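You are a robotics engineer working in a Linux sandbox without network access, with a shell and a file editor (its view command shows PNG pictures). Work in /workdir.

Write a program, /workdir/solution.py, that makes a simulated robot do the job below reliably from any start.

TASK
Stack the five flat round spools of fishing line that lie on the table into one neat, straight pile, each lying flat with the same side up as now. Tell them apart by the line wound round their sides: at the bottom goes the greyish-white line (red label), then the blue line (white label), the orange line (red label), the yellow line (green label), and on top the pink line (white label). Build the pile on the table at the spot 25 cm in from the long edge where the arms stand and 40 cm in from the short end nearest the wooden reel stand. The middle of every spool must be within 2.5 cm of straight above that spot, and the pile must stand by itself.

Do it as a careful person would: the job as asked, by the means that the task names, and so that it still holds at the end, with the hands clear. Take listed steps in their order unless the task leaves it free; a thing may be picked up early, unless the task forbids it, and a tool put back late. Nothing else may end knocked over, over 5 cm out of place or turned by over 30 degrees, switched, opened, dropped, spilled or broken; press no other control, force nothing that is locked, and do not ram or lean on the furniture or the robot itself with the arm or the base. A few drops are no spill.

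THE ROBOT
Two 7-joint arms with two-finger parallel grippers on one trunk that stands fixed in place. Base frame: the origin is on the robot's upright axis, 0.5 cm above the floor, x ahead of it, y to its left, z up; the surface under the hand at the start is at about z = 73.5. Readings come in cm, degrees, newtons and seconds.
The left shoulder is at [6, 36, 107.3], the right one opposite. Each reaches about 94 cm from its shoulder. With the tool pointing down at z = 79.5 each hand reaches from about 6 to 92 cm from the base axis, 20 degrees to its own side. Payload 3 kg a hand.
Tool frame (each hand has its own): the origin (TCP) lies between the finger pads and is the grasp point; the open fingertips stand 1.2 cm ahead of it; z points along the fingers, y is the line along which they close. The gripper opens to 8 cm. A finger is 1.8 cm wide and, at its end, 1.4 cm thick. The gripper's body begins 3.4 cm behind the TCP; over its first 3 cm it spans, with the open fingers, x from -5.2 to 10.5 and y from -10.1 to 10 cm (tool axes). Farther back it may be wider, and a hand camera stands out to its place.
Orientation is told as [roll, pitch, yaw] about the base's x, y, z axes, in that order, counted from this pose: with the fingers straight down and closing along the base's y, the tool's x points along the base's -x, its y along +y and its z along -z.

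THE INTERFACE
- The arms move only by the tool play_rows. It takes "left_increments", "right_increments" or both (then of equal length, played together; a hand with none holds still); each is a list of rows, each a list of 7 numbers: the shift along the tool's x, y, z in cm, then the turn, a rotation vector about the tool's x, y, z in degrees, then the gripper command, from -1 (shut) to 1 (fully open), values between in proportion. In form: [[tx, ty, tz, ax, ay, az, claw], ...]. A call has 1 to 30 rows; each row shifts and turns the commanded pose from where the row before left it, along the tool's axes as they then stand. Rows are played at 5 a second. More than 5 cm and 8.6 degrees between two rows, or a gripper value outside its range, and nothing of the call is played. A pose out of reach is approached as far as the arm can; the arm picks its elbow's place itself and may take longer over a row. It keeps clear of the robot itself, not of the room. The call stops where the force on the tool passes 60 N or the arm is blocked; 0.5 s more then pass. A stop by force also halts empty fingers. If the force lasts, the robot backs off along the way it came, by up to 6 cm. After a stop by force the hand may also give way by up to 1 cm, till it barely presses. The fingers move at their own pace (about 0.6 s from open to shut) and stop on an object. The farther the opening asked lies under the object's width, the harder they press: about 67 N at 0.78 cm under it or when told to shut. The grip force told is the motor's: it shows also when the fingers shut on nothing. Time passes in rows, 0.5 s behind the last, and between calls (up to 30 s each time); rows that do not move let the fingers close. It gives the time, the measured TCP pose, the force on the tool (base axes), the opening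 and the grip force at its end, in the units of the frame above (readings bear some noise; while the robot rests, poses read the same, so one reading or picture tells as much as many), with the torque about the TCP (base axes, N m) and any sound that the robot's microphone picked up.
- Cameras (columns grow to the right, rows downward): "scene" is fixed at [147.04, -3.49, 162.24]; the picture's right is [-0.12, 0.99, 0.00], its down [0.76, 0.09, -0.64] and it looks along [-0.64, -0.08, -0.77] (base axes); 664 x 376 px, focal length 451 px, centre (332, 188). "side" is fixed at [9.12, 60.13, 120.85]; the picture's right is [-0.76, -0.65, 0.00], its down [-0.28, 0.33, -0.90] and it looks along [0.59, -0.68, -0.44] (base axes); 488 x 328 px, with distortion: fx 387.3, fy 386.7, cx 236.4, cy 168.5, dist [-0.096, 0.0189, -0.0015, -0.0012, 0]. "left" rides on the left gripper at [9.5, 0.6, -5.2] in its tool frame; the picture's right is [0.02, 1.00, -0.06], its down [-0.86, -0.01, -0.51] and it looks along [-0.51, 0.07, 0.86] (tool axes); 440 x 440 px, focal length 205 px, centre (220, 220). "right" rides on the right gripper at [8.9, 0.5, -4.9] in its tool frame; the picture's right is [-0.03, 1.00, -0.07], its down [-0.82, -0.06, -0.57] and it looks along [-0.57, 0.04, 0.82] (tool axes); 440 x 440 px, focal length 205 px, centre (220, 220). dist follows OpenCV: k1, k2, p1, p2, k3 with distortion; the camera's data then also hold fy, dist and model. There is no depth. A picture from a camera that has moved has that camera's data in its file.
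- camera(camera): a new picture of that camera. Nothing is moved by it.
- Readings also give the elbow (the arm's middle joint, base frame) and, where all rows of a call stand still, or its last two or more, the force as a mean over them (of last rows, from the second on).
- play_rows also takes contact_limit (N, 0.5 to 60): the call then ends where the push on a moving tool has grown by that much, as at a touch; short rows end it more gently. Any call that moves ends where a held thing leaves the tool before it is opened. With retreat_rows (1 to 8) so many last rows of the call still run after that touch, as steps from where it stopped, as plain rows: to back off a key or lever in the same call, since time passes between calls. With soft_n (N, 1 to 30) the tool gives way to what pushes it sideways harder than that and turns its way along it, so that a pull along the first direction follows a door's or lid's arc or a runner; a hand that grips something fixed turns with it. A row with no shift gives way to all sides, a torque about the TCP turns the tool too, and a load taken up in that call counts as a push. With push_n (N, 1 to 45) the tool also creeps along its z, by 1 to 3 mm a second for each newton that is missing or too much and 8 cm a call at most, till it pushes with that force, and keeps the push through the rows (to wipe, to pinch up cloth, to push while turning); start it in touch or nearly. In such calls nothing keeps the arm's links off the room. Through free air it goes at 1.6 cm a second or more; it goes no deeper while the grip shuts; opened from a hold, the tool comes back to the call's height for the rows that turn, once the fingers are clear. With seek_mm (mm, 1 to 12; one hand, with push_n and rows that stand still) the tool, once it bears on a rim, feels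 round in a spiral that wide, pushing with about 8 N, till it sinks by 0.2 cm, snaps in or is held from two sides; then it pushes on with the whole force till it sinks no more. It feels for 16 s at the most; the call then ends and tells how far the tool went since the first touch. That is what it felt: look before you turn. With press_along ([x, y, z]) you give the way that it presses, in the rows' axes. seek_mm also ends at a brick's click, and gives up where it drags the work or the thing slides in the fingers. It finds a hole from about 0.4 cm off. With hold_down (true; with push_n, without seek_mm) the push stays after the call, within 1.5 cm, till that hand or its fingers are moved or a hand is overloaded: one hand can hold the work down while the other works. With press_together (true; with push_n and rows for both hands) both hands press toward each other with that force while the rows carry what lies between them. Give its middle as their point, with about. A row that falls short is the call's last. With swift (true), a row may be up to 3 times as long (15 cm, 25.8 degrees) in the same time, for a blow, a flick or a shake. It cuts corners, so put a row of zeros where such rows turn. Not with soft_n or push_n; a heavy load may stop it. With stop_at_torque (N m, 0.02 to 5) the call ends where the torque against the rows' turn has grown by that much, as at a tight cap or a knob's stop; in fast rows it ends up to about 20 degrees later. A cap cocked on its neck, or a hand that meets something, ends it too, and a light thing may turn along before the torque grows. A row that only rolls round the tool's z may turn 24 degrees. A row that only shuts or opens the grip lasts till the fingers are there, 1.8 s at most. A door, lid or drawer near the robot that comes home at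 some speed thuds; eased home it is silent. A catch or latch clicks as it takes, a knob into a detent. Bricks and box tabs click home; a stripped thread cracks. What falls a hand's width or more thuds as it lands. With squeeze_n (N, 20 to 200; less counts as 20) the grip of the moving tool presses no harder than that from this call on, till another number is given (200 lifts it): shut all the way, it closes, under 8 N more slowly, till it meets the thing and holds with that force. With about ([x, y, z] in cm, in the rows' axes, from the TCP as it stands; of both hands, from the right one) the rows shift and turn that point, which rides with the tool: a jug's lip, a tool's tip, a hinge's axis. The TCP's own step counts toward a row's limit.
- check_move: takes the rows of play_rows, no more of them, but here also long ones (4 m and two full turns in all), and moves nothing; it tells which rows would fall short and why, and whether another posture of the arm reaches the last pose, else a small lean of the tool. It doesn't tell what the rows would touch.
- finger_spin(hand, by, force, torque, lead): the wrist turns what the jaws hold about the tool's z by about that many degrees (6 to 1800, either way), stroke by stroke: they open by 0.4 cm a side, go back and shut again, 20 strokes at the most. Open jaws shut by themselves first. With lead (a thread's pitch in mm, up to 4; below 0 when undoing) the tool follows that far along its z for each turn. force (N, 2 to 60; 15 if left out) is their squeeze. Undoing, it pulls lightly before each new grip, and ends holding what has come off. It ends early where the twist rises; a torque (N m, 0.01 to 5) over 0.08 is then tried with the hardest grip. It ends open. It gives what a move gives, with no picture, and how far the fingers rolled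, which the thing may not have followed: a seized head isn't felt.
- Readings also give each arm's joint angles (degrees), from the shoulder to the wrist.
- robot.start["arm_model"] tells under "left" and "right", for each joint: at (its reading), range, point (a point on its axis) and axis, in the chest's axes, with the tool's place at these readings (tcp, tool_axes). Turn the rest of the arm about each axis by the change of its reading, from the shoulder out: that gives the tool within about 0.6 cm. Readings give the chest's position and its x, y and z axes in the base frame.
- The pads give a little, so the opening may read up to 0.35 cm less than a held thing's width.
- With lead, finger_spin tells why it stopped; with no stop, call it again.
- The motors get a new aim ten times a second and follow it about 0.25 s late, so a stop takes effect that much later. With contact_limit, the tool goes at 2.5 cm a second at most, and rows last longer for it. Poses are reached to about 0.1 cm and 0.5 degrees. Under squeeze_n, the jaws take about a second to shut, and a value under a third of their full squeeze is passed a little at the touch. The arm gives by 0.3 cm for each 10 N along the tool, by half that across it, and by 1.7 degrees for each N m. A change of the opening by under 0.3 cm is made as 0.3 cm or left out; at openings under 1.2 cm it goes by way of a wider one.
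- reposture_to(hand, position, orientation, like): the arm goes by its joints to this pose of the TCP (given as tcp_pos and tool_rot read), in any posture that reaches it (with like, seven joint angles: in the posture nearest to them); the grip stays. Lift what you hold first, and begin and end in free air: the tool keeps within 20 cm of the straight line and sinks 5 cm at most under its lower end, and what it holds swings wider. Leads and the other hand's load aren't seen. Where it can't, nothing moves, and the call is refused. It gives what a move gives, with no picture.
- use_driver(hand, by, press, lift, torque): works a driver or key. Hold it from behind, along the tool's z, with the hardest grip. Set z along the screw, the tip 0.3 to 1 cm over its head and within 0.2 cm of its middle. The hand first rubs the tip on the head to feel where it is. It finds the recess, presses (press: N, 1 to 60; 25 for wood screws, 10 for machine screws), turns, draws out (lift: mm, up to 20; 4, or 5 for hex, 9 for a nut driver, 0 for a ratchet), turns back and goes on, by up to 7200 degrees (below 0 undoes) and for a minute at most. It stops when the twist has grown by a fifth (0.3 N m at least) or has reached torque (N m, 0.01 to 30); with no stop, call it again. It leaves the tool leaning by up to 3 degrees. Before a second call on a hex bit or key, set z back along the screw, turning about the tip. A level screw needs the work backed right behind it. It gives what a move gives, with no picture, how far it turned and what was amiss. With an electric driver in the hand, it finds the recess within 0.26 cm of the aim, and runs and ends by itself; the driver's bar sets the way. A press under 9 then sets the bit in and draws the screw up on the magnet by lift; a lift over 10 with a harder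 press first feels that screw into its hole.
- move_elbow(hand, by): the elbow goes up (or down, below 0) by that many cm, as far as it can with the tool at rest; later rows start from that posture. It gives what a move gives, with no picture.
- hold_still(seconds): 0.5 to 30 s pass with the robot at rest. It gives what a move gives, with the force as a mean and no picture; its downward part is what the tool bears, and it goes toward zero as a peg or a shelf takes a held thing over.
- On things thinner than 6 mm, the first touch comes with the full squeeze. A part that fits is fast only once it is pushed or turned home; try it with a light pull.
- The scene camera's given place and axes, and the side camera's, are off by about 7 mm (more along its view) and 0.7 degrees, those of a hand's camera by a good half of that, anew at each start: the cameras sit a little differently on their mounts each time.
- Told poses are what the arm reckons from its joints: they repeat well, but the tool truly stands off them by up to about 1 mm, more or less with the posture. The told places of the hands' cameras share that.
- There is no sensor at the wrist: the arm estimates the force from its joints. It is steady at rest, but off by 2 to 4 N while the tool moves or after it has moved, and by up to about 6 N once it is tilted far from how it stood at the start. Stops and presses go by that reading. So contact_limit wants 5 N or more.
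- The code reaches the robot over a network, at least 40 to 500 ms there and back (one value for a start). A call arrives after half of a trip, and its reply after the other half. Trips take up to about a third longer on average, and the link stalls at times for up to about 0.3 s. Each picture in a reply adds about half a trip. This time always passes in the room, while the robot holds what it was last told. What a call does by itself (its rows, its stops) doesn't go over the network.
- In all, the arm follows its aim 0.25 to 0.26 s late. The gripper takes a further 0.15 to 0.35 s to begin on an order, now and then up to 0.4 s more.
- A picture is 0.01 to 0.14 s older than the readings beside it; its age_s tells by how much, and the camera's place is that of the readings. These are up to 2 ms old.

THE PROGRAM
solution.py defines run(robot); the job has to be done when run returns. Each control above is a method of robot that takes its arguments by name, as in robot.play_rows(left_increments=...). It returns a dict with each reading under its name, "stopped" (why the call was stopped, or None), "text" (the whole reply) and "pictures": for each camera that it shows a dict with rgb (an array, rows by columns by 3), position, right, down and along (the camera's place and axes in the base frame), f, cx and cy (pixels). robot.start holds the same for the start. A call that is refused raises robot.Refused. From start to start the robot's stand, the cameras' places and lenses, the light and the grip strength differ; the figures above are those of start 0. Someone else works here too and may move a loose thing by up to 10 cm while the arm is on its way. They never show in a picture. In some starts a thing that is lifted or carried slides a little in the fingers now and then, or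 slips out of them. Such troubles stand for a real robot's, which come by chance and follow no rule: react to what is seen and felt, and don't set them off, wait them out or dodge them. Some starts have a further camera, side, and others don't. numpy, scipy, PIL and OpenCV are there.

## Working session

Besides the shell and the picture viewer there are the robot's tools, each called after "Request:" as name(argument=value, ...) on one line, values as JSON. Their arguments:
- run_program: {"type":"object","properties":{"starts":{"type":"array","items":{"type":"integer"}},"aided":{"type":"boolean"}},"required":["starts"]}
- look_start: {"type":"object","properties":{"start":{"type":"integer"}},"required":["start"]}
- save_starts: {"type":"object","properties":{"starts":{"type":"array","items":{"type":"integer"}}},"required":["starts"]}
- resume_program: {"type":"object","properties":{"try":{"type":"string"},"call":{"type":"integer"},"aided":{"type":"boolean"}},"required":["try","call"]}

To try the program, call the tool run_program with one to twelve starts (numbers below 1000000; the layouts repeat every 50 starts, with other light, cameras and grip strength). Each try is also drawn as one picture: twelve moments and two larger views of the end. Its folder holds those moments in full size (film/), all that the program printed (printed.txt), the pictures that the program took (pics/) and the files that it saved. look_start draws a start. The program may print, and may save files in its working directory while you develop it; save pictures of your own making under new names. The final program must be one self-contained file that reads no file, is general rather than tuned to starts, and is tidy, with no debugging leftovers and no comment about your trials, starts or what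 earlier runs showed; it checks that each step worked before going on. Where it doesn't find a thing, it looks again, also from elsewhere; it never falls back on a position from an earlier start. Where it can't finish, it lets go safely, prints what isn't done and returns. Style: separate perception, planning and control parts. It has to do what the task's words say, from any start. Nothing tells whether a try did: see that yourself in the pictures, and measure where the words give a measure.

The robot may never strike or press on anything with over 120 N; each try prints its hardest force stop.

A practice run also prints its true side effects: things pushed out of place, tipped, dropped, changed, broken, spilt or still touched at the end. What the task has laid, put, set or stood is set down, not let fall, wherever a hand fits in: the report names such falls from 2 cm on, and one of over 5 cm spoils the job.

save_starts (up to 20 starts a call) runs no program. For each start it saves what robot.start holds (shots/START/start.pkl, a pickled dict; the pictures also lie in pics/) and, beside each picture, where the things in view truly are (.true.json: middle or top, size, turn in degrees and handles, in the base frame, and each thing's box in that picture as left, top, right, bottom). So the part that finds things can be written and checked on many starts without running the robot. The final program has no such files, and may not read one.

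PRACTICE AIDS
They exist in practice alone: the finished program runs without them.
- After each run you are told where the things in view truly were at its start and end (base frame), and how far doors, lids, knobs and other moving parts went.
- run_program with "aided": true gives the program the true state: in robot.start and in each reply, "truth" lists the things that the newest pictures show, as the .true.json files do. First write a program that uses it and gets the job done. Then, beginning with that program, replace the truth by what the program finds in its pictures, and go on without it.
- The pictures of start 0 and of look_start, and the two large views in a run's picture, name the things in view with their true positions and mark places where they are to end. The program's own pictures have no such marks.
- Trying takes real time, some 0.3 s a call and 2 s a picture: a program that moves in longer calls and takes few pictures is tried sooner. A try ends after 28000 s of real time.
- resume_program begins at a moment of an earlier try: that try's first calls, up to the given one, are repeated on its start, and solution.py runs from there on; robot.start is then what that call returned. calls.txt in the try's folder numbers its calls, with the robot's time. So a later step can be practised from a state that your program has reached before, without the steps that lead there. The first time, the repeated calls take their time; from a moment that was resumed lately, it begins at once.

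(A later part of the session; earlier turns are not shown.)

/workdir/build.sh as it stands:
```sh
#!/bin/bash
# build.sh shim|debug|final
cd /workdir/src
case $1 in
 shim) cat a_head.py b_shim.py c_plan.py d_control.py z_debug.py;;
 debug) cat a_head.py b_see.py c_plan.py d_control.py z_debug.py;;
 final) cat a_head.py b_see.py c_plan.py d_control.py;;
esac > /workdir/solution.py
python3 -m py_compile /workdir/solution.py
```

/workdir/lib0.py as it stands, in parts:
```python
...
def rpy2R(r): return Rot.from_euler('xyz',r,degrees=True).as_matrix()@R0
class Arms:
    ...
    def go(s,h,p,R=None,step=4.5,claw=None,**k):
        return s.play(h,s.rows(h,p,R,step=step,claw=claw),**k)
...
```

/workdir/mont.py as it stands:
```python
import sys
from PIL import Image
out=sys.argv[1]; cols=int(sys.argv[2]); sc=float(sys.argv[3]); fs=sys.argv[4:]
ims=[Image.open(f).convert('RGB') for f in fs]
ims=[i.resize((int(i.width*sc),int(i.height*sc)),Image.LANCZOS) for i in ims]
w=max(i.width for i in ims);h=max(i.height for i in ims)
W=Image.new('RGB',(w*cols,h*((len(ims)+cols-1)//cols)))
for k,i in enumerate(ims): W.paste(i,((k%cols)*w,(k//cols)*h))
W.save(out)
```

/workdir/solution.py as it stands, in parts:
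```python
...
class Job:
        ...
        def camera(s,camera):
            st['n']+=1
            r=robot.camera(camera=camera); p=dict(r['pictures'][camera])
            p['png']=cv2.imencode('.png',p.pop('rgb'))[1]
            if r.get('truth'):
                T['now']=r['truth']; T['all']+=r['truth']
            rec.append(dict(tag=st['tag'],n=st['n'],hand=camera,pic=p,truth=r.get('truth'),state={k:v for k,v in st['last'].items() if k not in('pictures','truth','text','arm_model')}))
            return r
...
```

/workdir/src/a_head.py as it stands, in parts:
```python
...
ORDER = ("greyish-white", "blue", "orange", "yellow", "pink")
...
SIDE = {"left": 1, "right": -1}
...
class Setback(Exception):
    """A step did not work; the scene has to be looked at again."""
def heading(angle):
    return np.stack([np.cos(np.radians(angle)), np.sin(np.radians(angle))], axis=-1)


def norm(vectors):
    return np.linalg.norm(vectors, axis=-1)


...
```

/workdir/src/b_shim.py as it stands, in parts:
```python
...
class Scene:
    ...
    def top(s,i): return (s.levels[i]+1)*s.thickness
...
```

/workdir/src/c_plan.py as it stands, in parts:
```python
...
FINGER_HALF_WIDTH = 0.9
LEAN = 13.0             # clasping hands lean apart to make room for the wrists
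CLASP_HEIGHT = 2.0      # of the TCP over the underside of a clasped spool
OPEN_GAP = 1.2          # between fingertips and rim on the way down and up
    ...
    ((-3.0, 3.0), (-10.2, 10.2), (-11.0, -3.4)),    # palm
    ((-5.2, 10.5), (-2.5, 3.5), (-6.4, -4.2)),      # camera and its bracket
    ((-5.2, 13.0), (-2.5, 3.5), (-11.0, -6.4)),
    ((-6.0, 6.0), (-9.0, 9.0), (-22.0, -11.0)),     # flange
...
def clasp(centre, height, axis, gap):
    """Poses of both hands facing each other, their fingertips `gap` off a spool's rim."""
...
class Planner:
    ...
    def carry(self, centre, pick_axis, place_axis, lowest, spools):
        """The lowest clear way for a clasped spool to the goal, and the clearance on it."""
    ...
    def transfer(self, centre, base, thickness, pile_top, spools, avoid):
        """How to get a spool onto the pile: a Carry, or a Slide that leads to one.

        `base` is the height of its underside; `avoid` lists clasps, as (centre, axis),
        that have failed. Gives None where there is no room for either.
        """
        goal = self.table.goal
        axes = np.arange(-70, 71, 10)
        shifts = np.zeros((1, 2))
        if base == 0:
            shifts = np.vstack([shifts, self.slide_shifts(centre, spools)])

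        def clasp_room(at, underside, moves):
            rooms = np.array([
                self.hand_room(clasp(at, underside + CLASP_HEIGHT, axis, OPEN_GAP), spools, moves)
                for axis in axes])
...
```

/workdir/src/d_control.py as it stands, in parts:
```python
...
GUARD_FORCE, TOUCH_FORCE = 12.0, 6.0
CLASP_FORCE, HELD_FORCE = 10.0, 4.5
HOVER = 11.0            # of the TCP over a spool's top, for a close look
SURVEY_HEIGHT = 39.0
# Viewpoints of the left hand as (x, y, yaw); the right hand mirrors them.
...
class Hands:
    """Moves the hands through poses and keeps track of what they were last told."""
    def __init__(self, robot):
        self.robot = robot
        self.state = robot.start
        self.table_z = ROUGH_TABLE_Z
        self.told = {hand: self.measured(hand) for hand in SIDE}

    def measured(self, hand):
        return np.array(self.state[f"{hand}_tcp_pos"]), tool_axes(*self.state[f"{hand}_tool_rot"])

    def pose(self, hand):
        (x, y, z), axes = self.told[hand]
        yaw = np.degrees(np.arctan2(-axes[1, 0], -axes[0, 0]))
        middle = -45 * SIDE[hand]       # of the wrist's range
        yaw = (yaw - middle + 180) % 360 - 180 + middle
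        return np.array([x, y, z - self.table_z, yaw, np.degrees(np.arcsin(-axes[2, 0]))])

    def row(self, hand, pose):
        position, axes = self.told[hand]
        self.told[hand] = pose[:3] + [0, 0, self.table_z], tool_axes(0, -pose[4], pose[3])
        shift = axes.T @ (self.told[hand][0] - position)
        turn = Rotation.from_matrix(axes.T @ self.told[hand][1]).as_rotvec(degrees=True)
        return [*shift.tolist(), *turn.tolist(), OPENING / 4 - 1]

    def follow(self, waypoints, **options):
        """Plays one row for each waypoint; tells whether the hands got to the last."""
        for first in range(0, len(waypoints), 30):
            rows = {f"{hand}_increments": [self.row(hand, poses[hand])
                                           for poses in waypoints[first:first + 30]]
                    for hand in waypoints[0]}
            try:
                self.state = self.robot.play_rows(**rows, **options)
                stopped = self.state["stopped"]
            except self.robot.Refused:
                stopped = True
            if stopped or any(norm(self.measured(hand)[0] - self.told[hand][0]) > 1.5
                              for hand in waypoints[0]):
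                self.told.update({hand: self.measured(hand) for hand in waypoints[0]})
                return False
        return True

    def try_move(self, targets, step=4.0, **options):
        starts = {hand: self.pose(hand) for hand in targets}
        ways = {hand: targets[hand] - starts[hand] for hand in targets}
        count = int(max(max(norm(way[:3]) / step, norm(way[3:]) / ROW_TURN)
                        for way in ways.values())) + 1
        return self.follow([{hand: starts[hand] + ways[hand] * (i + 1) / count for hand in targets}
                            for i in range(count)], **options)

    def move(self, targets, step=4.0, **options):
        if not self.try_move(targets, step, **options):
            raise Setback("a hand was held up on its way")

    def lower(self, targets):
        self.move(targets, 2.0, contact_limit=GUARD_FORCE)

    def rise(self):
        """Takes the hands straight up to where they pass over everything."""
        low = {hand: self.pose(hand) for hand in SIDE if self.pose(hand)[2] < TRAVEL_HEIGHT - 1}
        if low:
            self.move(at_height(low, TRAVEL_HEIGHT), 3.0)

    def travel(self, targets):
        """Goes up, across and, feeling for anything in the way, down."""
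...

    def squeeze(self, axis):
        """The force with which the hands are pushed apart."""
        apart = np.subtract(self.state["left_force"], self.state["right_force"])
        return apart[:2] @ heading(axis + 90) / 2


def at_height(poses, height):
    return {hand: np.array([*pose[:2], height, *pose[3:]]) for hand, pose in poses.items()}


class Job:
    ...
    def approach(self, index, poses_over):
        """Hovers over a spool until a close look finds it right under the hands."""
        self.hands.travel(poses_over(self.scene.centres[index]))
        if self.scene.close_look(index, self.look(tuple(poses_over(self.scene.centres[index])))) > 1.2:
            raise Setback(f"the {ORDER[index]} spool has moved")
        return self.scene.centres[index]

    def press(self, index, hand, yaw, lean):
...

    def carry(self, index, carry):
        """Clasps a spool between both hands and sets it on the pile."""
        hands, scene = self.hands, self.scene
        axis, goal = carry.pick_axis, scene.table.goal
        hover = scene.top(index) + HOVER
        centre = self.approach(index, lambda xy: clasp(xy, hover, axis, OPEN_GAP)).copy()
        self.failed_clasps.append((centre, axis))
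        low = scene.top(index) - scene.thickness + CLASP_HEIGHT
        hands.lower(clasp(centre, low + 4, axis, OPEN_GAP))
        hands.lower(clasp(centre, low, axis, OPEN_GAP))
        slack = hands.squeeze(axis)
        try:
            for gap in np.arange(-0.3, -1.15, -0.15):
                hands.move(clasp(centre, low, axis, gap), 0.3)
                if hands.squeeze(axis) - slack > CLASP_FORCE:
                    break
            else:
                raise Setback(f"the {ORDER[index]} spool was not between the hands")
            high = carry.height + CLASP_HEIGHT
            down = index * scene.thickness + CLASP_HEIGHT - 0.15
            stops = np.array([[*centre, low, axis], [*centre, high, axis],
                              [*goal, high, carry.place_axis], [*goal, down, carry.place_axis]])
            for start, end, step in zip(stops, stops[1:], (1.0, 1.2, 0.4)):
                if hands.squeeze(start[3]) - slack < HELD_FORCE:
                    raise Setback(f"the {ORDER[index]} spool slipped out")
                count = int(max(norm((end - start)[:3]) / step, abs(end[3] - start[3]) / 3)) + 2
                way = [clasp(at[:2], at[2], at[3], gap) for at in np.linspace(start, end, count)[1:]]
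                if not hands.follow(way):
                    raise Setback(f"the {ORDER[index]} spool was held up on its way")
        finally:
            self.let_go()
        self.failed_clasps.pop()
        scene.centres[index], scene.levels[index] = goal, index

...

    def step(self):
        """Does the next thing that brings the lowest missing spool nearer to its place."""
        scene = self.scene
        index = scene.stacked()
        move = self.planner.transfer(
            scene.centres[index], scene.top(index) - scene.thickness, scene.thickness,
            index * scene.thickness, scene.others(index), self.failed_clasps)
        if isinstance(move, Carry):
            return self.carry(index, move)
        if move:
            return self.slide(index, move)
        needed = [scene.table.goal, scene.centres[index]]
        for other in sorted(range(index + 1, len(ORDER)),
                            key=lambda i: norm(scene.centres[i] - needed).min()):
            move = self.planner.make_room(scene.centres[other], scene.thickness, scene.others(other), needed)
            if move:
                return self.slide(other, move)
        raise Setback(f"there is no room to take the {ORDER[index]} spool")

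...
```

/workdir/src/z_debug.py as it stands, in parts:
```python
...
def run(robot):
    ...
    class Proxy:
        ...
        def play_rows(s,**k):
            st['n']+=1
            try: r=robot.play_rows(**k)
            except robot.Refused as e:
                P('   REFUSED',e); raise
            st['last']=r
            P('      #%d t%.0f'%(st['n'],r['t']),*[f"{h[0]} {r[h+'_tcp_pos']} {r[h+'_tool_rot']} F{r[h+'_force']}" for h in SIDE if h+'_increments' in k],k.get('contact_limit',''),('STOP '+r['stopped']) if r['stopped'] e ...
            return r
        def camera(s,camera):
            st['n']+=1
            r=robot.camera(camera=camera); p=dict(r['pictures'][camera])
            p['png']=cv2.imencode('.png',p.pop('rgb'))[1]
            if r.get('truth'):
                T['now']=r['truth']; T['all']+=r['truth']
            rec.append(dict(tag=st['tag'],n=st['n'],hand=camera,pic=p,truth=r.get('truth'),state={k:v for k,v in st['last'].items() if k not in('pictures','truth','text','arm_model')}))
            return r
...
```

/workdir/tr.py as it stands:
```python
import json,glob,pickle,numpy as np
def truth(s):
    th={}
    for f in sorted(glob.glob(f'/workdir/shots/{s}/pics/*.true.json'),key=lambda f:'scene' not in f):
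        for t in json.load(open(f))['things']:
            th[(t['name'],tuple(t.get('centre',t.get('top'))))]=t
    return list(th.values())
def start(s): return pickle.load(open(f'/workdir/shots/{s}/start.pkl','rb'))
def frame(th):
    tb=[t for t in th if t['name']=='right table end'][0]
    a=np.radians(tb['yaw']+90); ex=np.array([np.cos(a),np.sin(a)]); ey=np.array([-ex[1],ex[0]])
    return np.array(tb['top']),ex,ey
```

View /workdir/runs/012_start3/film.png

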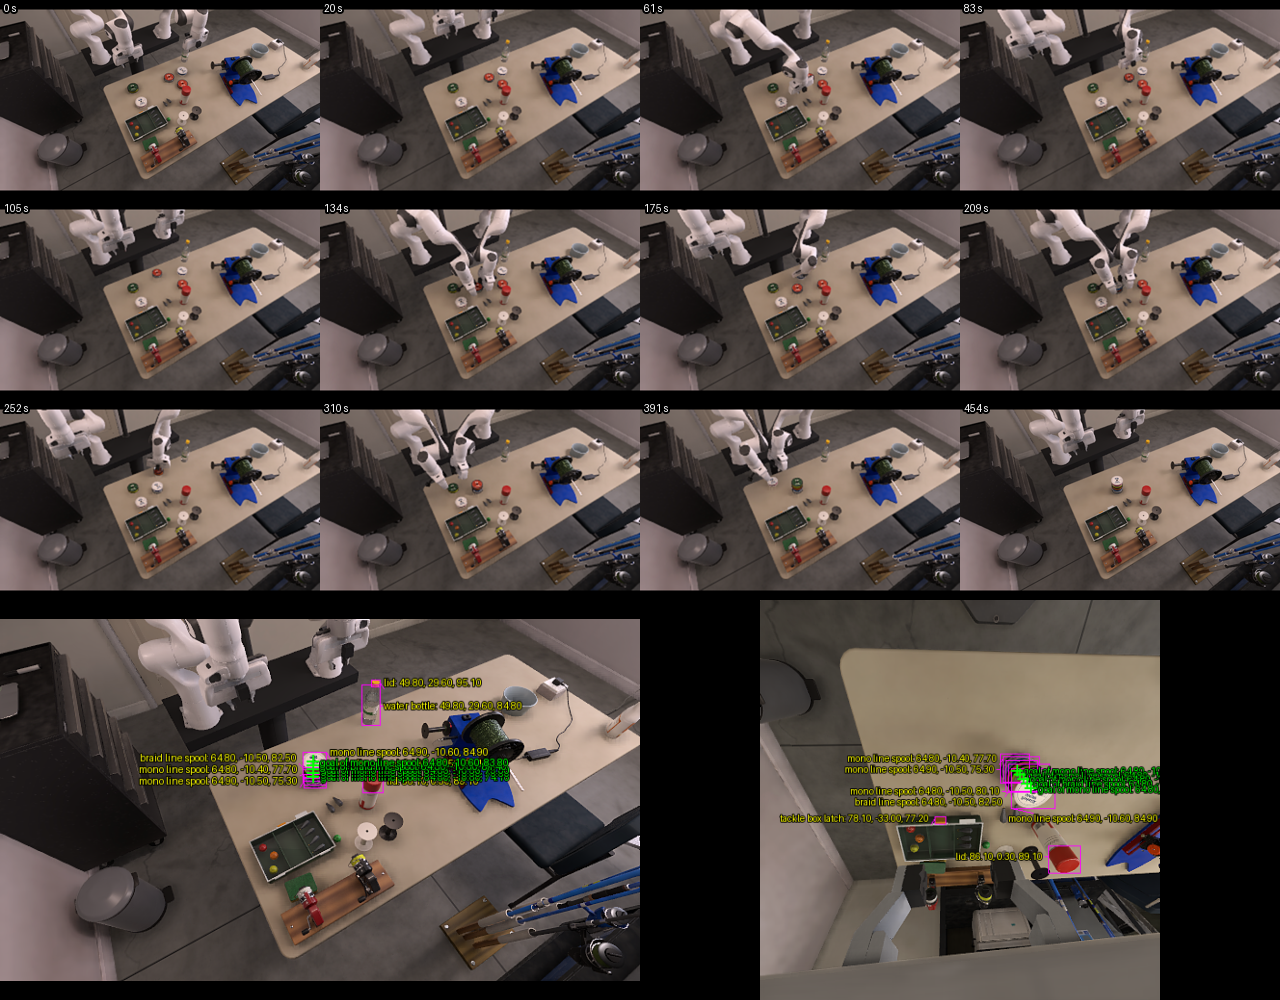

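```bash
cd /workdir && sed -n 160,164p runs/012_start3/calls.txt | cut -c1-400; cat src/a_head.py src/b_shim.py src/c_plan.py src/d_control.py > solution.py; cat >> solution.py <<'E'
def run(robot):
    import time,pickle
    log=open('log.txt','w')
    def P(*a): print(*a,file=log); log.flush()
    H=Hands(robot); H.rise(); H.move(clasp(np.array([55.,0]),30,0,6))
    told=dict(H.told); out=[]; texts=set()
    for lean in (13,16):
      globals()['LEAN']=lean
      for x in (46,56,68):
        for y in (-30,-20,-10,0,15,30):
            s=''
            for a in range(-60,61,15):
                c=np.array([x,y],float); H.told=dict(told)
                way=[clasp(c,30,a,6),clasp(c,2,a,1.2),clasp(c,2,a,-0.8),clasp(c,8,a,-0.8),clasp(c,14,a,-0.8)]
                rows={f'{h}_increments':[H.row(h,w[h]) for w in way] for h in SIDE}
                t=robot.check_move(**rows)['text']; out.append((lean,x,y,a,t))
                s+='.' if t=='every row is in reach' else ('A' if 'other arm' in t else 'r')
            P(lean,x,y,s)
    pickle.dump(out,open('chk.pkl','wb'))
E
```

```text
160 401.9 s play_rows
161 402.8 s play_rows
162 405.2 s play_rows
163 407.4 s play_rows
164 410.5 s play_rows
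```

Request:
run_program(starts=[0], aided=true)

```text
start 0: the program ran to its end; ended at 119 s after 326 calls; force stops 0; side effects: none; picture: runs/013_start0/film.png
truly, at the start (base frame, cm): mono line spool middle [62.6, 11.9, 74.7], turned -97.0 degrees; right table end top [82.6, -7.9, 73.5], turned -93.0 degrees; mono line spool middle [64.8, 24.5, 74.7], turned -87.0 degrees; mono line spool middle [76.8, 14.9, 74.7], turned -99.0 degrees; braid line spool middle [57.2, -22.8, 74.7], turned -105.0 degrees; mono line spool middle [71.3, -22.5, 74.7], turned -109.0 degrees; tackle box latch middle [79.1, -27.5, 76.6], turned to -0.0 degrees (shut 0.0, open 80.0); small sinker middle [83.1, -20.0, 74.6], turned 0.0 degrees; lid middle [94.0, 19.4, 88.1], turned -51.0 degrees; big sinker middle [83.0, -7.3, 74.4], turned -95.0 degrees; big sinker middle [82.2, -3.3, 74.4], turned -89.0 degrees; small sinker middle [86.7, -20.3, 74.6], turned -7.0 degrees; tackle box lid middle [88.0, -28.4, 77.8], turned to -0.0 degrees (shut 0.0, open 115.0); fishing float middle [82.1, -37.7, 75.4], turned -96.0 degrees; penetrating oil can middle [94.0, 19.4, 81.2], turned -51.0 degrees; take-up spool middle [78.4, 49.6, 81.9], turned -23.0 degrees
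truly, at the end (base frame, cm): mono line spool middle [62.6, 11.9, 74.7], turned -97.0 degrees; right table end top [82.6, -7.9, 73.5], turned -93.0 degrees; mono line spool middle [64.8, 24.5, 74.7], turned -87.0 degrees; mono line spool middle [76.8, 14.9, 74.7], turned -99.0 degrees; braid line spool middle [57.2, -22.8, 74.7], turned -105.0 degrees; mono line spool middle [71.3, -22.5, 74.7], turned -109.0 degrees; tackle box latch middle [79.1, -27.5, 76.6], turned to -0.0 degrees (shut 0.0, open 80.0); small sinker middle [83.1, -20.0, 74.6], turned 0.0 degrees; big sinker middle [82.2, -3.3, 74.4], turned -89.0 degrees; big sinker middle [83.0, -7.3, 74.4], turned -95.0 degrees; lid middle [94.0, 19.4, 88.1], turned -51.0 degrees; small sinker middle [86.7, -20.3, 74.6], turned -7.0 degrees
truly, parts that move: tackle box latch turns from 0 (shut) to 80 (open) degrees: -0 at the start, -0 to -0 on the way, -0 at the end; tackle box lid turns from 0 (shut) to 115 (open) degrees: -0 at the start, -0 to -0 on the way, -0 at the end
```

```bash
cd /workdir && cat runs/013_start0/log.txt; python3 - <<'E'
import pickle
o=pickle.load(open('runs/013_start0/chk.pkl','rb'))
for r in [r for r in o if r[4]!='every row is in reach'][::25]: print(r)
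E
```

```text
13 46 -30 r.AAAAA.A
13 46 -20 AAAAAAAAA
13 46 -10 ......AAA
13 46 0 ........A
13 46 15 ......A.A
13 46 30 ........r
13 56 -30 rrAAAAAAA
13 56 -20 r.A..AAAA
13 56 -10 .......AA
13 56 0 ........A
13 56 15 ........A
13 56 30 .......rr
13 68 -30 rrrrrrrrA
13 68 -20 rrrAA.AAA
13 68 -10 ArA....AA
13 68 0 r.......A
13 68 15 A.....rrr
13 68 30 Arrrrrrrr
16 46 -30 A.AAAAAA.
16 46 -20 A..AAAAAA
16 46 -10 .A.....AA
16 46 0 ........A
16 46 15 ......A..
16 46 30 ........A
16 56 -30 rrA.AAAA.
16 56 -20 rAA...AAA
16 56 -10 .......AA
16 56 0 ........A
16 56 15 .........
16 56 30 .......rr
16 68 -30 rrrrrrrrr
16 68 -20 rrrA..AAA
16 68 -10 rrA....AA
16 68 0 r.......r
16 68 15 ......rrr
16 68 30 rrrrrrrrr
(13, 46, -30, -60, 'left hand would fall short: row 1, 2 (row 1: the arm is stretched; short by 0.6 cm and 1.0 degrees; no clear posture reaches the last pose from here; it does with the tool turned by [-4.0, -14.0, 2.0] degrees about the base axes)')
(13, 56, -30, -30, 'left hand would fall short: row 2 (row 2: the arm would meet the other arm; short by 1.3 cm and 0.0 degrees; no clear posture reaches the last pose from here)')
(13, 68, -30, 30, 'left hand would fall short: row 2, 3, 4, 5 (row 2: the arm is stretched; short by 1.2 cm and 0.0 degrees; no clear posture reaches the last pose from here)')
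(13, 68, 30, -15, 'right hand would fall short: row 2, 3, 4, 5 (row 2: the arm is stretched; short by 4.5 cm and 0.0 degrees; no clear posture reaches the last pose from here)')
(16, 46, 30, 60, 'left hand would fall short: row 3 (row 3: the arm would meet the other arm; short by 1.1 cm and 0.0 degrees; another posture of the arm reaches the last pose)\nright hand would fall short: row 1, 3 (row 1: the arm is stretched; short by 0.7 cm and 1.0 degrees; no clear posture reaches the last pose from here; it does with the tool turned by [7.0, -29.0, -6.0] degrees about the base axes)')
(16, 68, -30, 30, 'left hand would fall short: row 3, 4, 5 (row 3: the arm is stretched; short by 1.7 cm and 0.0 degrees; no clear posture reaches the last pose from here)')
(16, 68, 30, 15, 'right hand would fall short: row 1, 2, 3, 4, 5 (row 1: the arm is stretched; short by 4.2 cm and 2.0 degrees; no clear posture reaches the last pose from here)')
```

```bash
cd /workdir && cat src/a_head.py src/b_shim.py src/c_plan.py src/d_control.py > solution.py; cat >> solution.py <<'E'
def run(robot):
    import time,pickle
    log=open('log.txt','w')
    def P(*a): print(*a,file=log); log.flush()
    H=Hands(robot); H.table_z=73.5; H.rise()
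    for hand,side in SIDE.items():
        for lean in (36,46):
            H.travel({hand:np.array([52,-5-6*side,12,-90*side,lean])})
            ok=H.try_move({hand:np.array([52,-5-6*side,1,-90*side,lean])},0.15,contact_limit=6)
            P(hand,lean,ok,H.pose(hand).round(2))
    H.rise(); H.move(clasp(np.array([52.,-22]),30,10,3)); H.try_move(clasp(np.array([52.,-22]),14,10,3)); P(H.try_move(clasp(np.array([52.,-22]),14,10,-2),0.3),H.state['text'])
    robot.camera(camera='scene'); robot.camera(camera='side')
    H.try_move(clasp(np.array([52.,-22]),14,10,3));H.rise()
    H.move(clasp(np.array([55.,0]),30,0,6))
    told=dict(H.told); out=[]
    for lean in (14,18,22):
      globals()['LEAN']=lean
      for y in (-32,-24,-16,-8,0,24):
        s=''
        for x in (46,56,68):
            for a in range(-40,41,10):
                c=np.array([x,y],float); H.told=dict(told)
                way=[clasp(c,30,a,6),clasp(c,2,a,1.2),clasp(c,2,a,-1.2),clasp(c,8,a,-1.2),clasp(c,14,a,-1.2)]
                rows={f'{h}_increments':[H.row(h,w[h]) for w in way] for h in SIDE}
                t=robot.check_move(**rows)['text']; out.append((lean,x,y,a,t))
                s+='.' if t=='every row is in reach' else ('A' if 'other arm' in t else 'r')
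            s+='  '
        P(lean,'%3d'%y,s)
    pickle.dump(out,open('chk.pkl','wb'))
E
```

```text
(no output)
```

Request:
run_program(starts=[0], aided=true)

```text
start 0: the program ran to its end; ended at 299 s after 515 calls; force stops 0; side effects: none; picture: runs/014_start0/film.png
truly, at the start (base frame, cm): mono line spool middle [62.6, 11.9, 74.7], turned -97.0 degrees; right table end top [82.6, -7.9, 73.5], turned -93.0 degrees; mono line spool middle [64.8, 24.5, 74.7], turned -87.0 degrees; mono line spool middle [76.8, 14.9, 74.7], turned -99.0 degrees; braid line spool middle [57.2, -22.8, 74.7], turned -105.0 degrees; mono line spool middle [71.3, -22.5, 74.7], turned -109.0 degrees; tackle box latch middle [79.1, -27.5, 76.6], turned to -0.0 degrees (shut 0.0, open 80.0); small sinker middle [83.1, -20.0, 74.6], turned 0.0 degrees; lid middle [94.0, 19.4, 88.1], turned -51.0 degrees; big sinker middle [83.0, -7.3, 74.4], turned -95.0 degrees; big sinker middle [82.2, -3.3, 74.4], turned -89.0 degrees; small sinker middle [86.7, -20.3, 74.6], turned -7.0 degrees; tackle box lid middle [88.0, -28.4, 77.8], turned to -0.0 degrees (shut 0.0, open 115.0); fishing float middle [82.1, -37.7, 75.4], turned -96.0 degrees; penetrating oil can middle [94.0, 19.4, 81.2], turned -51.0 degrees; take-up spool middle [78.4, 49.6, 81.9], turned -23.0 degrees
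truly, at the end (base frame, cm): mono line spool middle [62.6, 11.9, 74.7], turned -97.0 degrees; right table end top [82.6, -7.9, 73.5], turned -93.0 degrees; mono line spool middle [64.8, 24.5, 74.7], turned -87.0 degrees; mono line spool middle [76.8, 14.9, 74.7], turned -99.0 degrees; braid line spool middle [52.1, -14.5, 74.7], turned -104.0 degrees; mono line spool middle [71.3, -22.5, 74.7], turned -109.0 degrees; tackle box latch middle [79.1, -27.5, 76.6], turned to -0.0 degrees (shut 0.0, open 80.0); small sinker middle [83.1, -20.0, 74.6], turned 0.0 degrees; big sinker middle [83.0, -7.3, 74.4], turned -95.0 degrees; big sinker middle [82.2, -3.3, 74.4], turned -89.0 degrees; lid middle [94.0, 19.4, 88.1], turned -51.0 degrees; small sinker middle [86.7, -20.3, 74.6], turned -7.0 degrees
truly, parts that move: tackle box latch turns from 0 (shut) to 80 (open) degrees: -0 at the start, -0 to -0 on the way, -0 at the end; tackle box lid turns from 0 (shut) to 115 (open) degrees: -0 at the start, -0 to -0 on the way, -0 at the end
```

```bash
cd /workdir && cat runs/014_start0/log.txt | cut -c1-200; ls runs/014_start0/pics; python3 mont.py /tmp/a.png 2 1.4 $(ls runs/014_start0/pics/*.png | tail -2)
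```

```text
left 36 False [ 52.13 -10.93   3.93 -90.2   36.  ]
left 46 False [ 51.97 -10.79   3.9  -89.9   46.2 ]
right 36 False [51.81  0.87  3.88 90.   35.7 ]
right 46 False [51.99  0.78  5.69 89.9  46.  ]
True t: 121.9
left_tcp_pos: [51.43, -18.32, 87.41]
left_tool_rot: [0.1, -14.5, -80.1]
left_force: [-4.0, 22.1, 4.9]
left_ft_torque: [-1.76, 0.14, -0.22]
left_opening: 4.0
left_grip_force: 0.1
left_joint angles: [16.7, 43.5, 36.3, 99.1, -27.9, 34.4, -16.0]
left_elbow: [30.11, 23.71, 125.6]
right_tcp_pos: [53.03, -25.82, 87.25]
right_tool_rot: [0.1, -15.0, 99.9]
right_force: [4.2, -19.5, -1.5]
right_ft_torque: [0.74, 0.34, 0.04]
right_opening: 4.0
right_grip_force: 0.0
right_joint angles: [-37.3, 13.6, 45.6, 140.9, 10.5, 30.6, -101.5]
right_elbow: [19.99, -39.21, 136.7]
left joints allow a turn about the tool's z of: [210.0, -140.0]
right joints allow a turn about the tool's z of: [10.0, -160.0]
chest position: [-0.01, -0.01, 107.28]
chest axes: [[1.0, 0.0, 0.0], [0.0, 1.0, 0.0], [0.0, 0.0, 1.0]]
14 -32 A..AAA...  rrA...AA.  rrrrrrrrr  
14 -24 .....AAA.  .......AA  rrrrr...A  
14 -16 ........A  .........  rr.......  
14  -8 .........  .........  r........  
14   0 .........  .........  .........  
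14  24 .........  .........  ....rrrrr  
18 -32 A........  rr.......  rrrrrrrrr  
18 -24 .........  .........  rrrr.....  
18 -16 .........  .........  rr.......  
18  -8 .........  .........  r........  
18   0 .........  .........  .........  
18  24 .........  .........  .....rrrr  
22 -32 .........  rr.......  rrrrrrrrr  
22 -24 .........  .........  rrrr.....  
22 -16 .........  .........  rr.......  
22  -8 .........  .........  r........  
22   0 .........  .........  .........  
22  24 .........  .........  .....rrrr  
000_left.json
000_left.png
000_right.json
000_right.png
000_scene.json
000_scene.png
000_side.json
000_side.png
040_scene.json
040_scene.png
041_side.json
041_side.png
```

View /tmp/a.png

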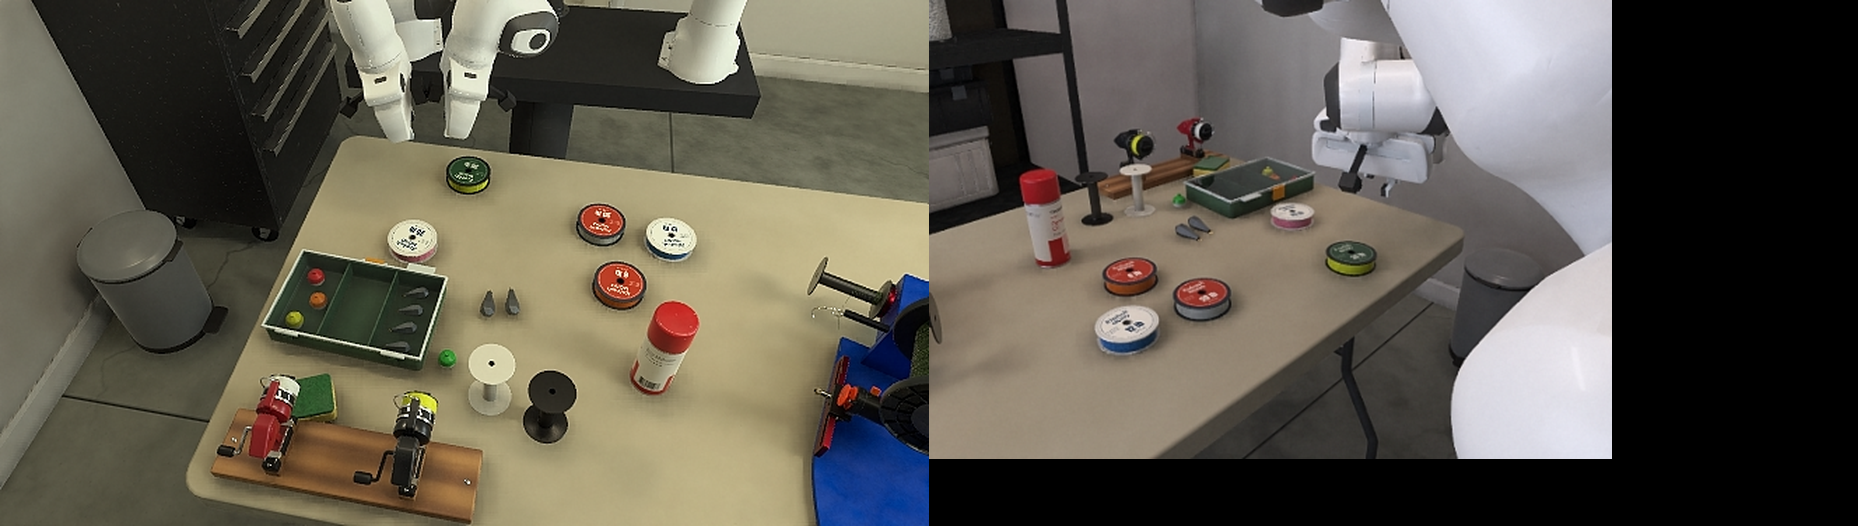

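```bash
cd /workdir
python3 - <<'E'
import tr,numpy as np
from lib0 import rpy2R
for h in('left','right'):
    P=[];A=[]
    for s in range(60):
        st=tr.start(s); R=rpy2R(st[h+'_tool_rot']); p=st['pictures'][h]
        P.append(R.T@(np.array(p['position'])-st[h+'_tcp_pos'])); a=R.T@p['along']; A.append(np.degrees(np.arctan2(-a[0],a[2])))
    P=np.array(P); print(h,P.min(0).round(1),P.max(0).round(1),np.round([min(A),max(A)]),np.degrees(np.arctan2(P[:,0]-.9,1.2-P[:,2])).round().min())
E
cat src/a_head.py src/b_shim.py src/c_plan.py src/d_control.py > solution.py; cat >> solution.py <<'E'
def run(robot):
    H=Hands(robot); H.table_z=73.5; H.rise()
    for p in ([73,-35,0,180,18],[73,-35,0,180,24],[73.5,-34,0,90,18],[73.5,-34,0,90,0],[76.3,-35,0,0,0]):
        p=np.array(p,float); H.travel(at_height({'right':p},6))
        ok=H.try_move(at_height({'right':p},1),0.15,contact_limit=6)
        print(ok,H.pose('right').round(2),H.state['right_ft_torque'],H.state['right_force'])
    H.rise()
E
```

```text
left [ 8.1 -0.8 -5.1] [ 9.4  0.4 -4.4] [29. 39.] 51.0
right [ 8.2 -0.7 -5.2] [ 9.5  0.6 -4.4] [30. 39.] 51.0
```

Request:
run_program(starts=[0], aided=true)

```text
start 0: the program ran to its end; ended at 119 s after 24 calls; force stops 0; side effects: none; picture: runs/015_start0/film.png
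truly, at the start (base frame, cm): mono line spool middle [62.6, 11.9, 74.7], turned -97.0 degrees; right table end top [82.6, -7.9, 73.5], turned -93.0 degrees; mono line spool middle [64.8, 24.5, 74.7], turned -87.0 degrees; mono line spool middle [76.8, 14.9, 74.7], turned -99.0 degrees; braid line spool middle [57.2, -22.8, 74.7], turned -105.0 degrees; mono line spool middle [71.3, -22.5, 74.7], turned -109.0 degrees; tackle box latch middle [79.1, -27.5, 76.6], turned to -0.0 degrees (shut 0.0, open 80.0); small sinker middle [83.1, -20.0, 74.6], turned 0.0 degrees; lid middle [94.0, 19.4, 88.1], turned -51.0 degrees; big sinker middle [83.0, -7.3, 74.4], turned -95.0 degrees; big sinker middle [82.2, -3.3, 74.4], turned -89.0 degrees; small sinker middle [86.7, -20.3, 74.6], turned -7.0 degrees; tackle box lid middle [88.0, -28.4, 77.8], turned to -0.0 degrees (shut 0.0, open 115.0); fishing float middle [82.1, -37.7, 75.4], turned -96.0 degrees; penetrating oil can middle [94.0, 19.4, 81.2], turned -51.0 degrees; take-up spool middle [78.4, 49.6, 81.9], turned -23.0 degrees
truly, at the end (base frame, cm): mono line spool middle [62.6, 11.9, 74.7], turned -97.0 degrees; right table end top [82.6, -7.9, 73.5], turned -93.0 degrees; mono line spool middle [64.8, 24.5, 74.7], turned -87.0 degrees; mono line spool middle [76.8, 14.9, 74.7], turned -99.0 degrees; braid line spool middle [57.2, -22.8, 74.7], turned -105.0 degrees; mono line spool middle [71.3, -22.5, 74.7], turned -109.0 degrees; tackle box latch middle [79.1, -27.6, 76.6], turned to -0.0 degrees (shut 0.0, open 80.0); fishing float middle [82.2, -37.7, 75.4], turned -96.0 degrees; tackle box lid middle [88.0, -28.3, 77.8], turned to -0.0 degrees (shut 0.0, open 115.0); fishing float middle [87.1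, -35.9, 75.4], turned -96.0 degrees; tackle box middle [88.1, -28.5, 75.5], turned -96.0 degrees; fishing float middle [91.5, -38.7, 75.4], turned -96.0 degrees; small sinker middle [83.1, -20.0, 74.6], turned 0.0 degrees; small sinker middle [86.7, -20.3, 74.6], turned -6.0 degrees; small sinker middle [90.5, -20.8, 74.6], turned 0.0 degrees; red reel drag nut middle [106.8, -33.2, 84.2], turned -93.0 degrees
truly, parts that move: tackle box latch turns from 0 (shut) to 80 (open) degrees: -0 at the start, -0 to -0 on the way, -0 at the end; tackle box lid turns from 0 (shut) to 115 (open) degrees: -0 at the start, -0 to -0 on the way, -0 at the end
False [ 73.24 -34.99   2.45 180.    16.8 ] [-0.3, -0.13, -0.07] [1.4, 1.2, 1.9]
False [ 72.93 -34.96   3.89 180.    24.5 ] [-0.32, -0.02, 0.2] [0.0, 0.7, 0.6]
False [ 73.44 -34.1    1.64  89.8   18.  ] [-0.16, -0.04, -0.01] [-0.1, -0.9, 3.6]
False [ 73.53 -33.98   1.24  90.    -0.  ] [-0.34, 0.14, 0.07] [0.1, 0.9, 1.8]
False [ 76.25 -34.95   1.2    0.3   -0.1 ] [-0.14, -0.01, 0.13] [0.4, 1.0, 1.5]
```

```bash
cd /workdir && python3 - <<'E'
p='/workdir/src/c_plan.py'
s=open(p).read()
s=s.replace("LEAN = 13.0 ","LEAN = 18.0 ").replace("CLASP_HEIGHT = 2.0 ","CLASP_HEIGHT = 2.1 ")
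s=s.replace("((-5.2, 10.5), (-2.5, 3.5), (-6.4, -4.2))","((-5.2, 10.2), (-3.0, 3.0), (-6.4, -4.4))").replace("((-5.2, 13.0), (-2.5, 3.5), (-11.0, -6.4))","((-5.2, 13.0), (-3.0, 3.0), (-11.0, -6.4))")
s=s.replace("axes = np.arange(-70, 71, 10)","axes = np.arange(-50, 51, 10)")
open(p,'w').write(s)
p='/workdir/src/d_control.py'
s=open(p).read()
a=s.index('    def carry(self, index, carry):'); b=s.index('    def step(self):')
s=s[:a]+'''    def carry(self, index, carry):
        """Clasps a spool between both hands and sets it on the pile."""
        hands, scene, name = self.hands, self.scene, ORDER[index]
        axis, goal = carry.pick_axis, scene.table.goal
        hover = scene.top(index) + HOVER
        centre = self.approach(index, lambda xy: clasp(xy, hover, axis, OPEN_GAP))
        low = scene.top(index) - scene.thickness + CLASP_HEIGHT
        high = carry.height + CLASP_HEIGHT
        down = index * scene.thickness + CLASP_HEIGHT - 0.15
        route = [(centre, low, axis), (centre, high, axis),
                 (goal, high, carry.place_axis), (goal, down, carry.place_axis)]
        self.failed_clasps.append((centre, axis))
        if not hands.can_follow([clasp(*stop, TIGHTEST_GAP) for stop in route]):
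            raise Setback(f"the arms cannot carry the {name} spool that way")
        hands.lower(clasp(centre, low + 4, axis, OPEN_GAP))
        hands.lower(clasp(centre, low, axis, OPEN_GAP))
        try:
            if not hands.close_in(*route[0]):
                raise Setback(f"the {name} spool was not between the hands")
            for leg, step in enumerate((1.0, 1.2, 0.4)):
                arrived = hands.bear(*route[leg + 1], step)
                if hands.squeeze() < HELD_FORCE:
                    raise Setback(f"the {name} spool slipped out")
                if not arrived:
                    for stop in route[leg::-1]:
                        hands.bear(*stop, 0.8)
                    raise Setback(f"the {name} spool was held up and put back")
        finally:
            hands.let_go()
        self.failed_clasps.pop()
        scene.centres[index], scene.levels[index] = goal, index

'''+s[b:]
a=s.index('    def squeeze(self, axis):'); b=s.index('def at_height')
s=s[:a]+'''    def middle(self):
        """The clasping hands' middle as (x, y, height, axis)."""
        return (self.pose("left") + self.pose("right"))[:4] / 2

    def squeeze(self):
        """The force with which the clasping hands are pushed apart."""
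        apart = np.subtract(self.state["left_force"], self.state["right_force"])
        return apart[:2] @ heading(self.middle()[3] + 90) / 2 - self.idle_squeeze

    def close_in(self, centre, height, axis):
        """Brings the hands together till they hold something; tells whether they do."""
        self.idle_squeeze += self.squeeze()
        for gap in np.linspace(-0.3, TIGHTEST_GAP, 7):
            self.gap = gap
            self.move(clasp(centre, height, axis, gap), 0.3)
            if self.squeeze() > CLASP_FORCE:
                return True
        return False

    def bear(self, centre, height, axis, step):
        """Moves the clasping hands as one; tells whether they arrived."""
        start, end = self.middle(), np.array([*centre, height, axis])
        count = int(max(norm((end - start)[:3]) / step, abs(axis - start[3]) / 3)) + 2
        return self.follow([clasp(at[:2], at[2], at[3], self.gap)
                            for at in np.linspace(start, end, count)[1:]])

    def let_go(self):
        poses = {hand: self.pose(hand) for hand in SIDE}
        for pose in poses.values():
            pose[:2] -= (OPEN_GAP - self.gap) * heading(pose[3])
        self.try_move(poses, 0.3)


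'''+s[b:]
s=s.replace('''        self.told = {hand: self.measured(hand) for hand in SIDE}

''','''        self.told = {hand: self.measured(hand) for hand in SIDE}
        self.gap, self.idle_squeeze = OPEN_GAP, 0.0

''')
s=s.replace('''    def follow(self, waypoints, **options):''','''    def rows(self, waypoints):
        return {f"{hand}_increments": [self.row(hand, poses[hand]) for poses in waypoints]
                for hand in waypoints[0]}

    def can_follow(self, waypoints):
        told = dict(self.told)
        answer = self.robot.check_move(**self.rows(waypoints))
        self.told = told
        return "fall short" not in answer["text"]

    def follow(self, waypoints, **options):''')
s=s.replace('''            rows = {f"{hand}_increments": [self.row(hand, poses[hand])
                                           for poses in waypoints[first:first + 30]]
                    for hand in waypoints[0]}
            try:
                self.state = self.robot.play_rows(**rows, **options)
''','''            try:
                self.state = self.robot.play_rows(**self.rows(waypoints[first:first + 30]), **options)
''')
s=s.replace("CLASP_FORCE, HELD_FORCE = 10.0, 4.5\n","CLASP_FORCE, HELD_FORCE = 10.0, 4.5\nTIGHTEST_GAP = -1.2     # the arms give a little, so the fingertips aim inside the rim\n")
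s=s.replace("        return self.scene.centres[index]\n","        return self.scene.centres[index].copy()\n")
open(p,'w').write(s)
p='/workdir/src/z_debug.py'
s=open(p).read()
s=s.replace("        def camera(s,camera):","""        def check_move(s,**k):
            st['n']+=1; r=robot.check_move(**k); P('      check',r['text'][:200]); return r
        def camera(s,camera):""")
open(p,'w').write(s)
E
./build.sh shim; (python3 simplan.py $(seq 0 29) > /tmp/p1.txt &  python3 simplan.py $(seq 30 59) > /tmp/p2.txt; wait); cat /tmp/p1.txt /tmp/p2.txt | grep -E "^  |NONE|missing|\+[3-9]|\+[12][0-9]"
```

```text
54 0:S(l0/0,[-7.2 -2.1]) 0:C(20,0,+2) 1:C(0,0,+4) 2:S(l0/0,[-20.6   9.2]) 2:C(20,10,+2) 3:C(10,10,+2) 4:S(r0/0,[-13.5 -14. ]) 4:C(-20,0,+2) 10s
```

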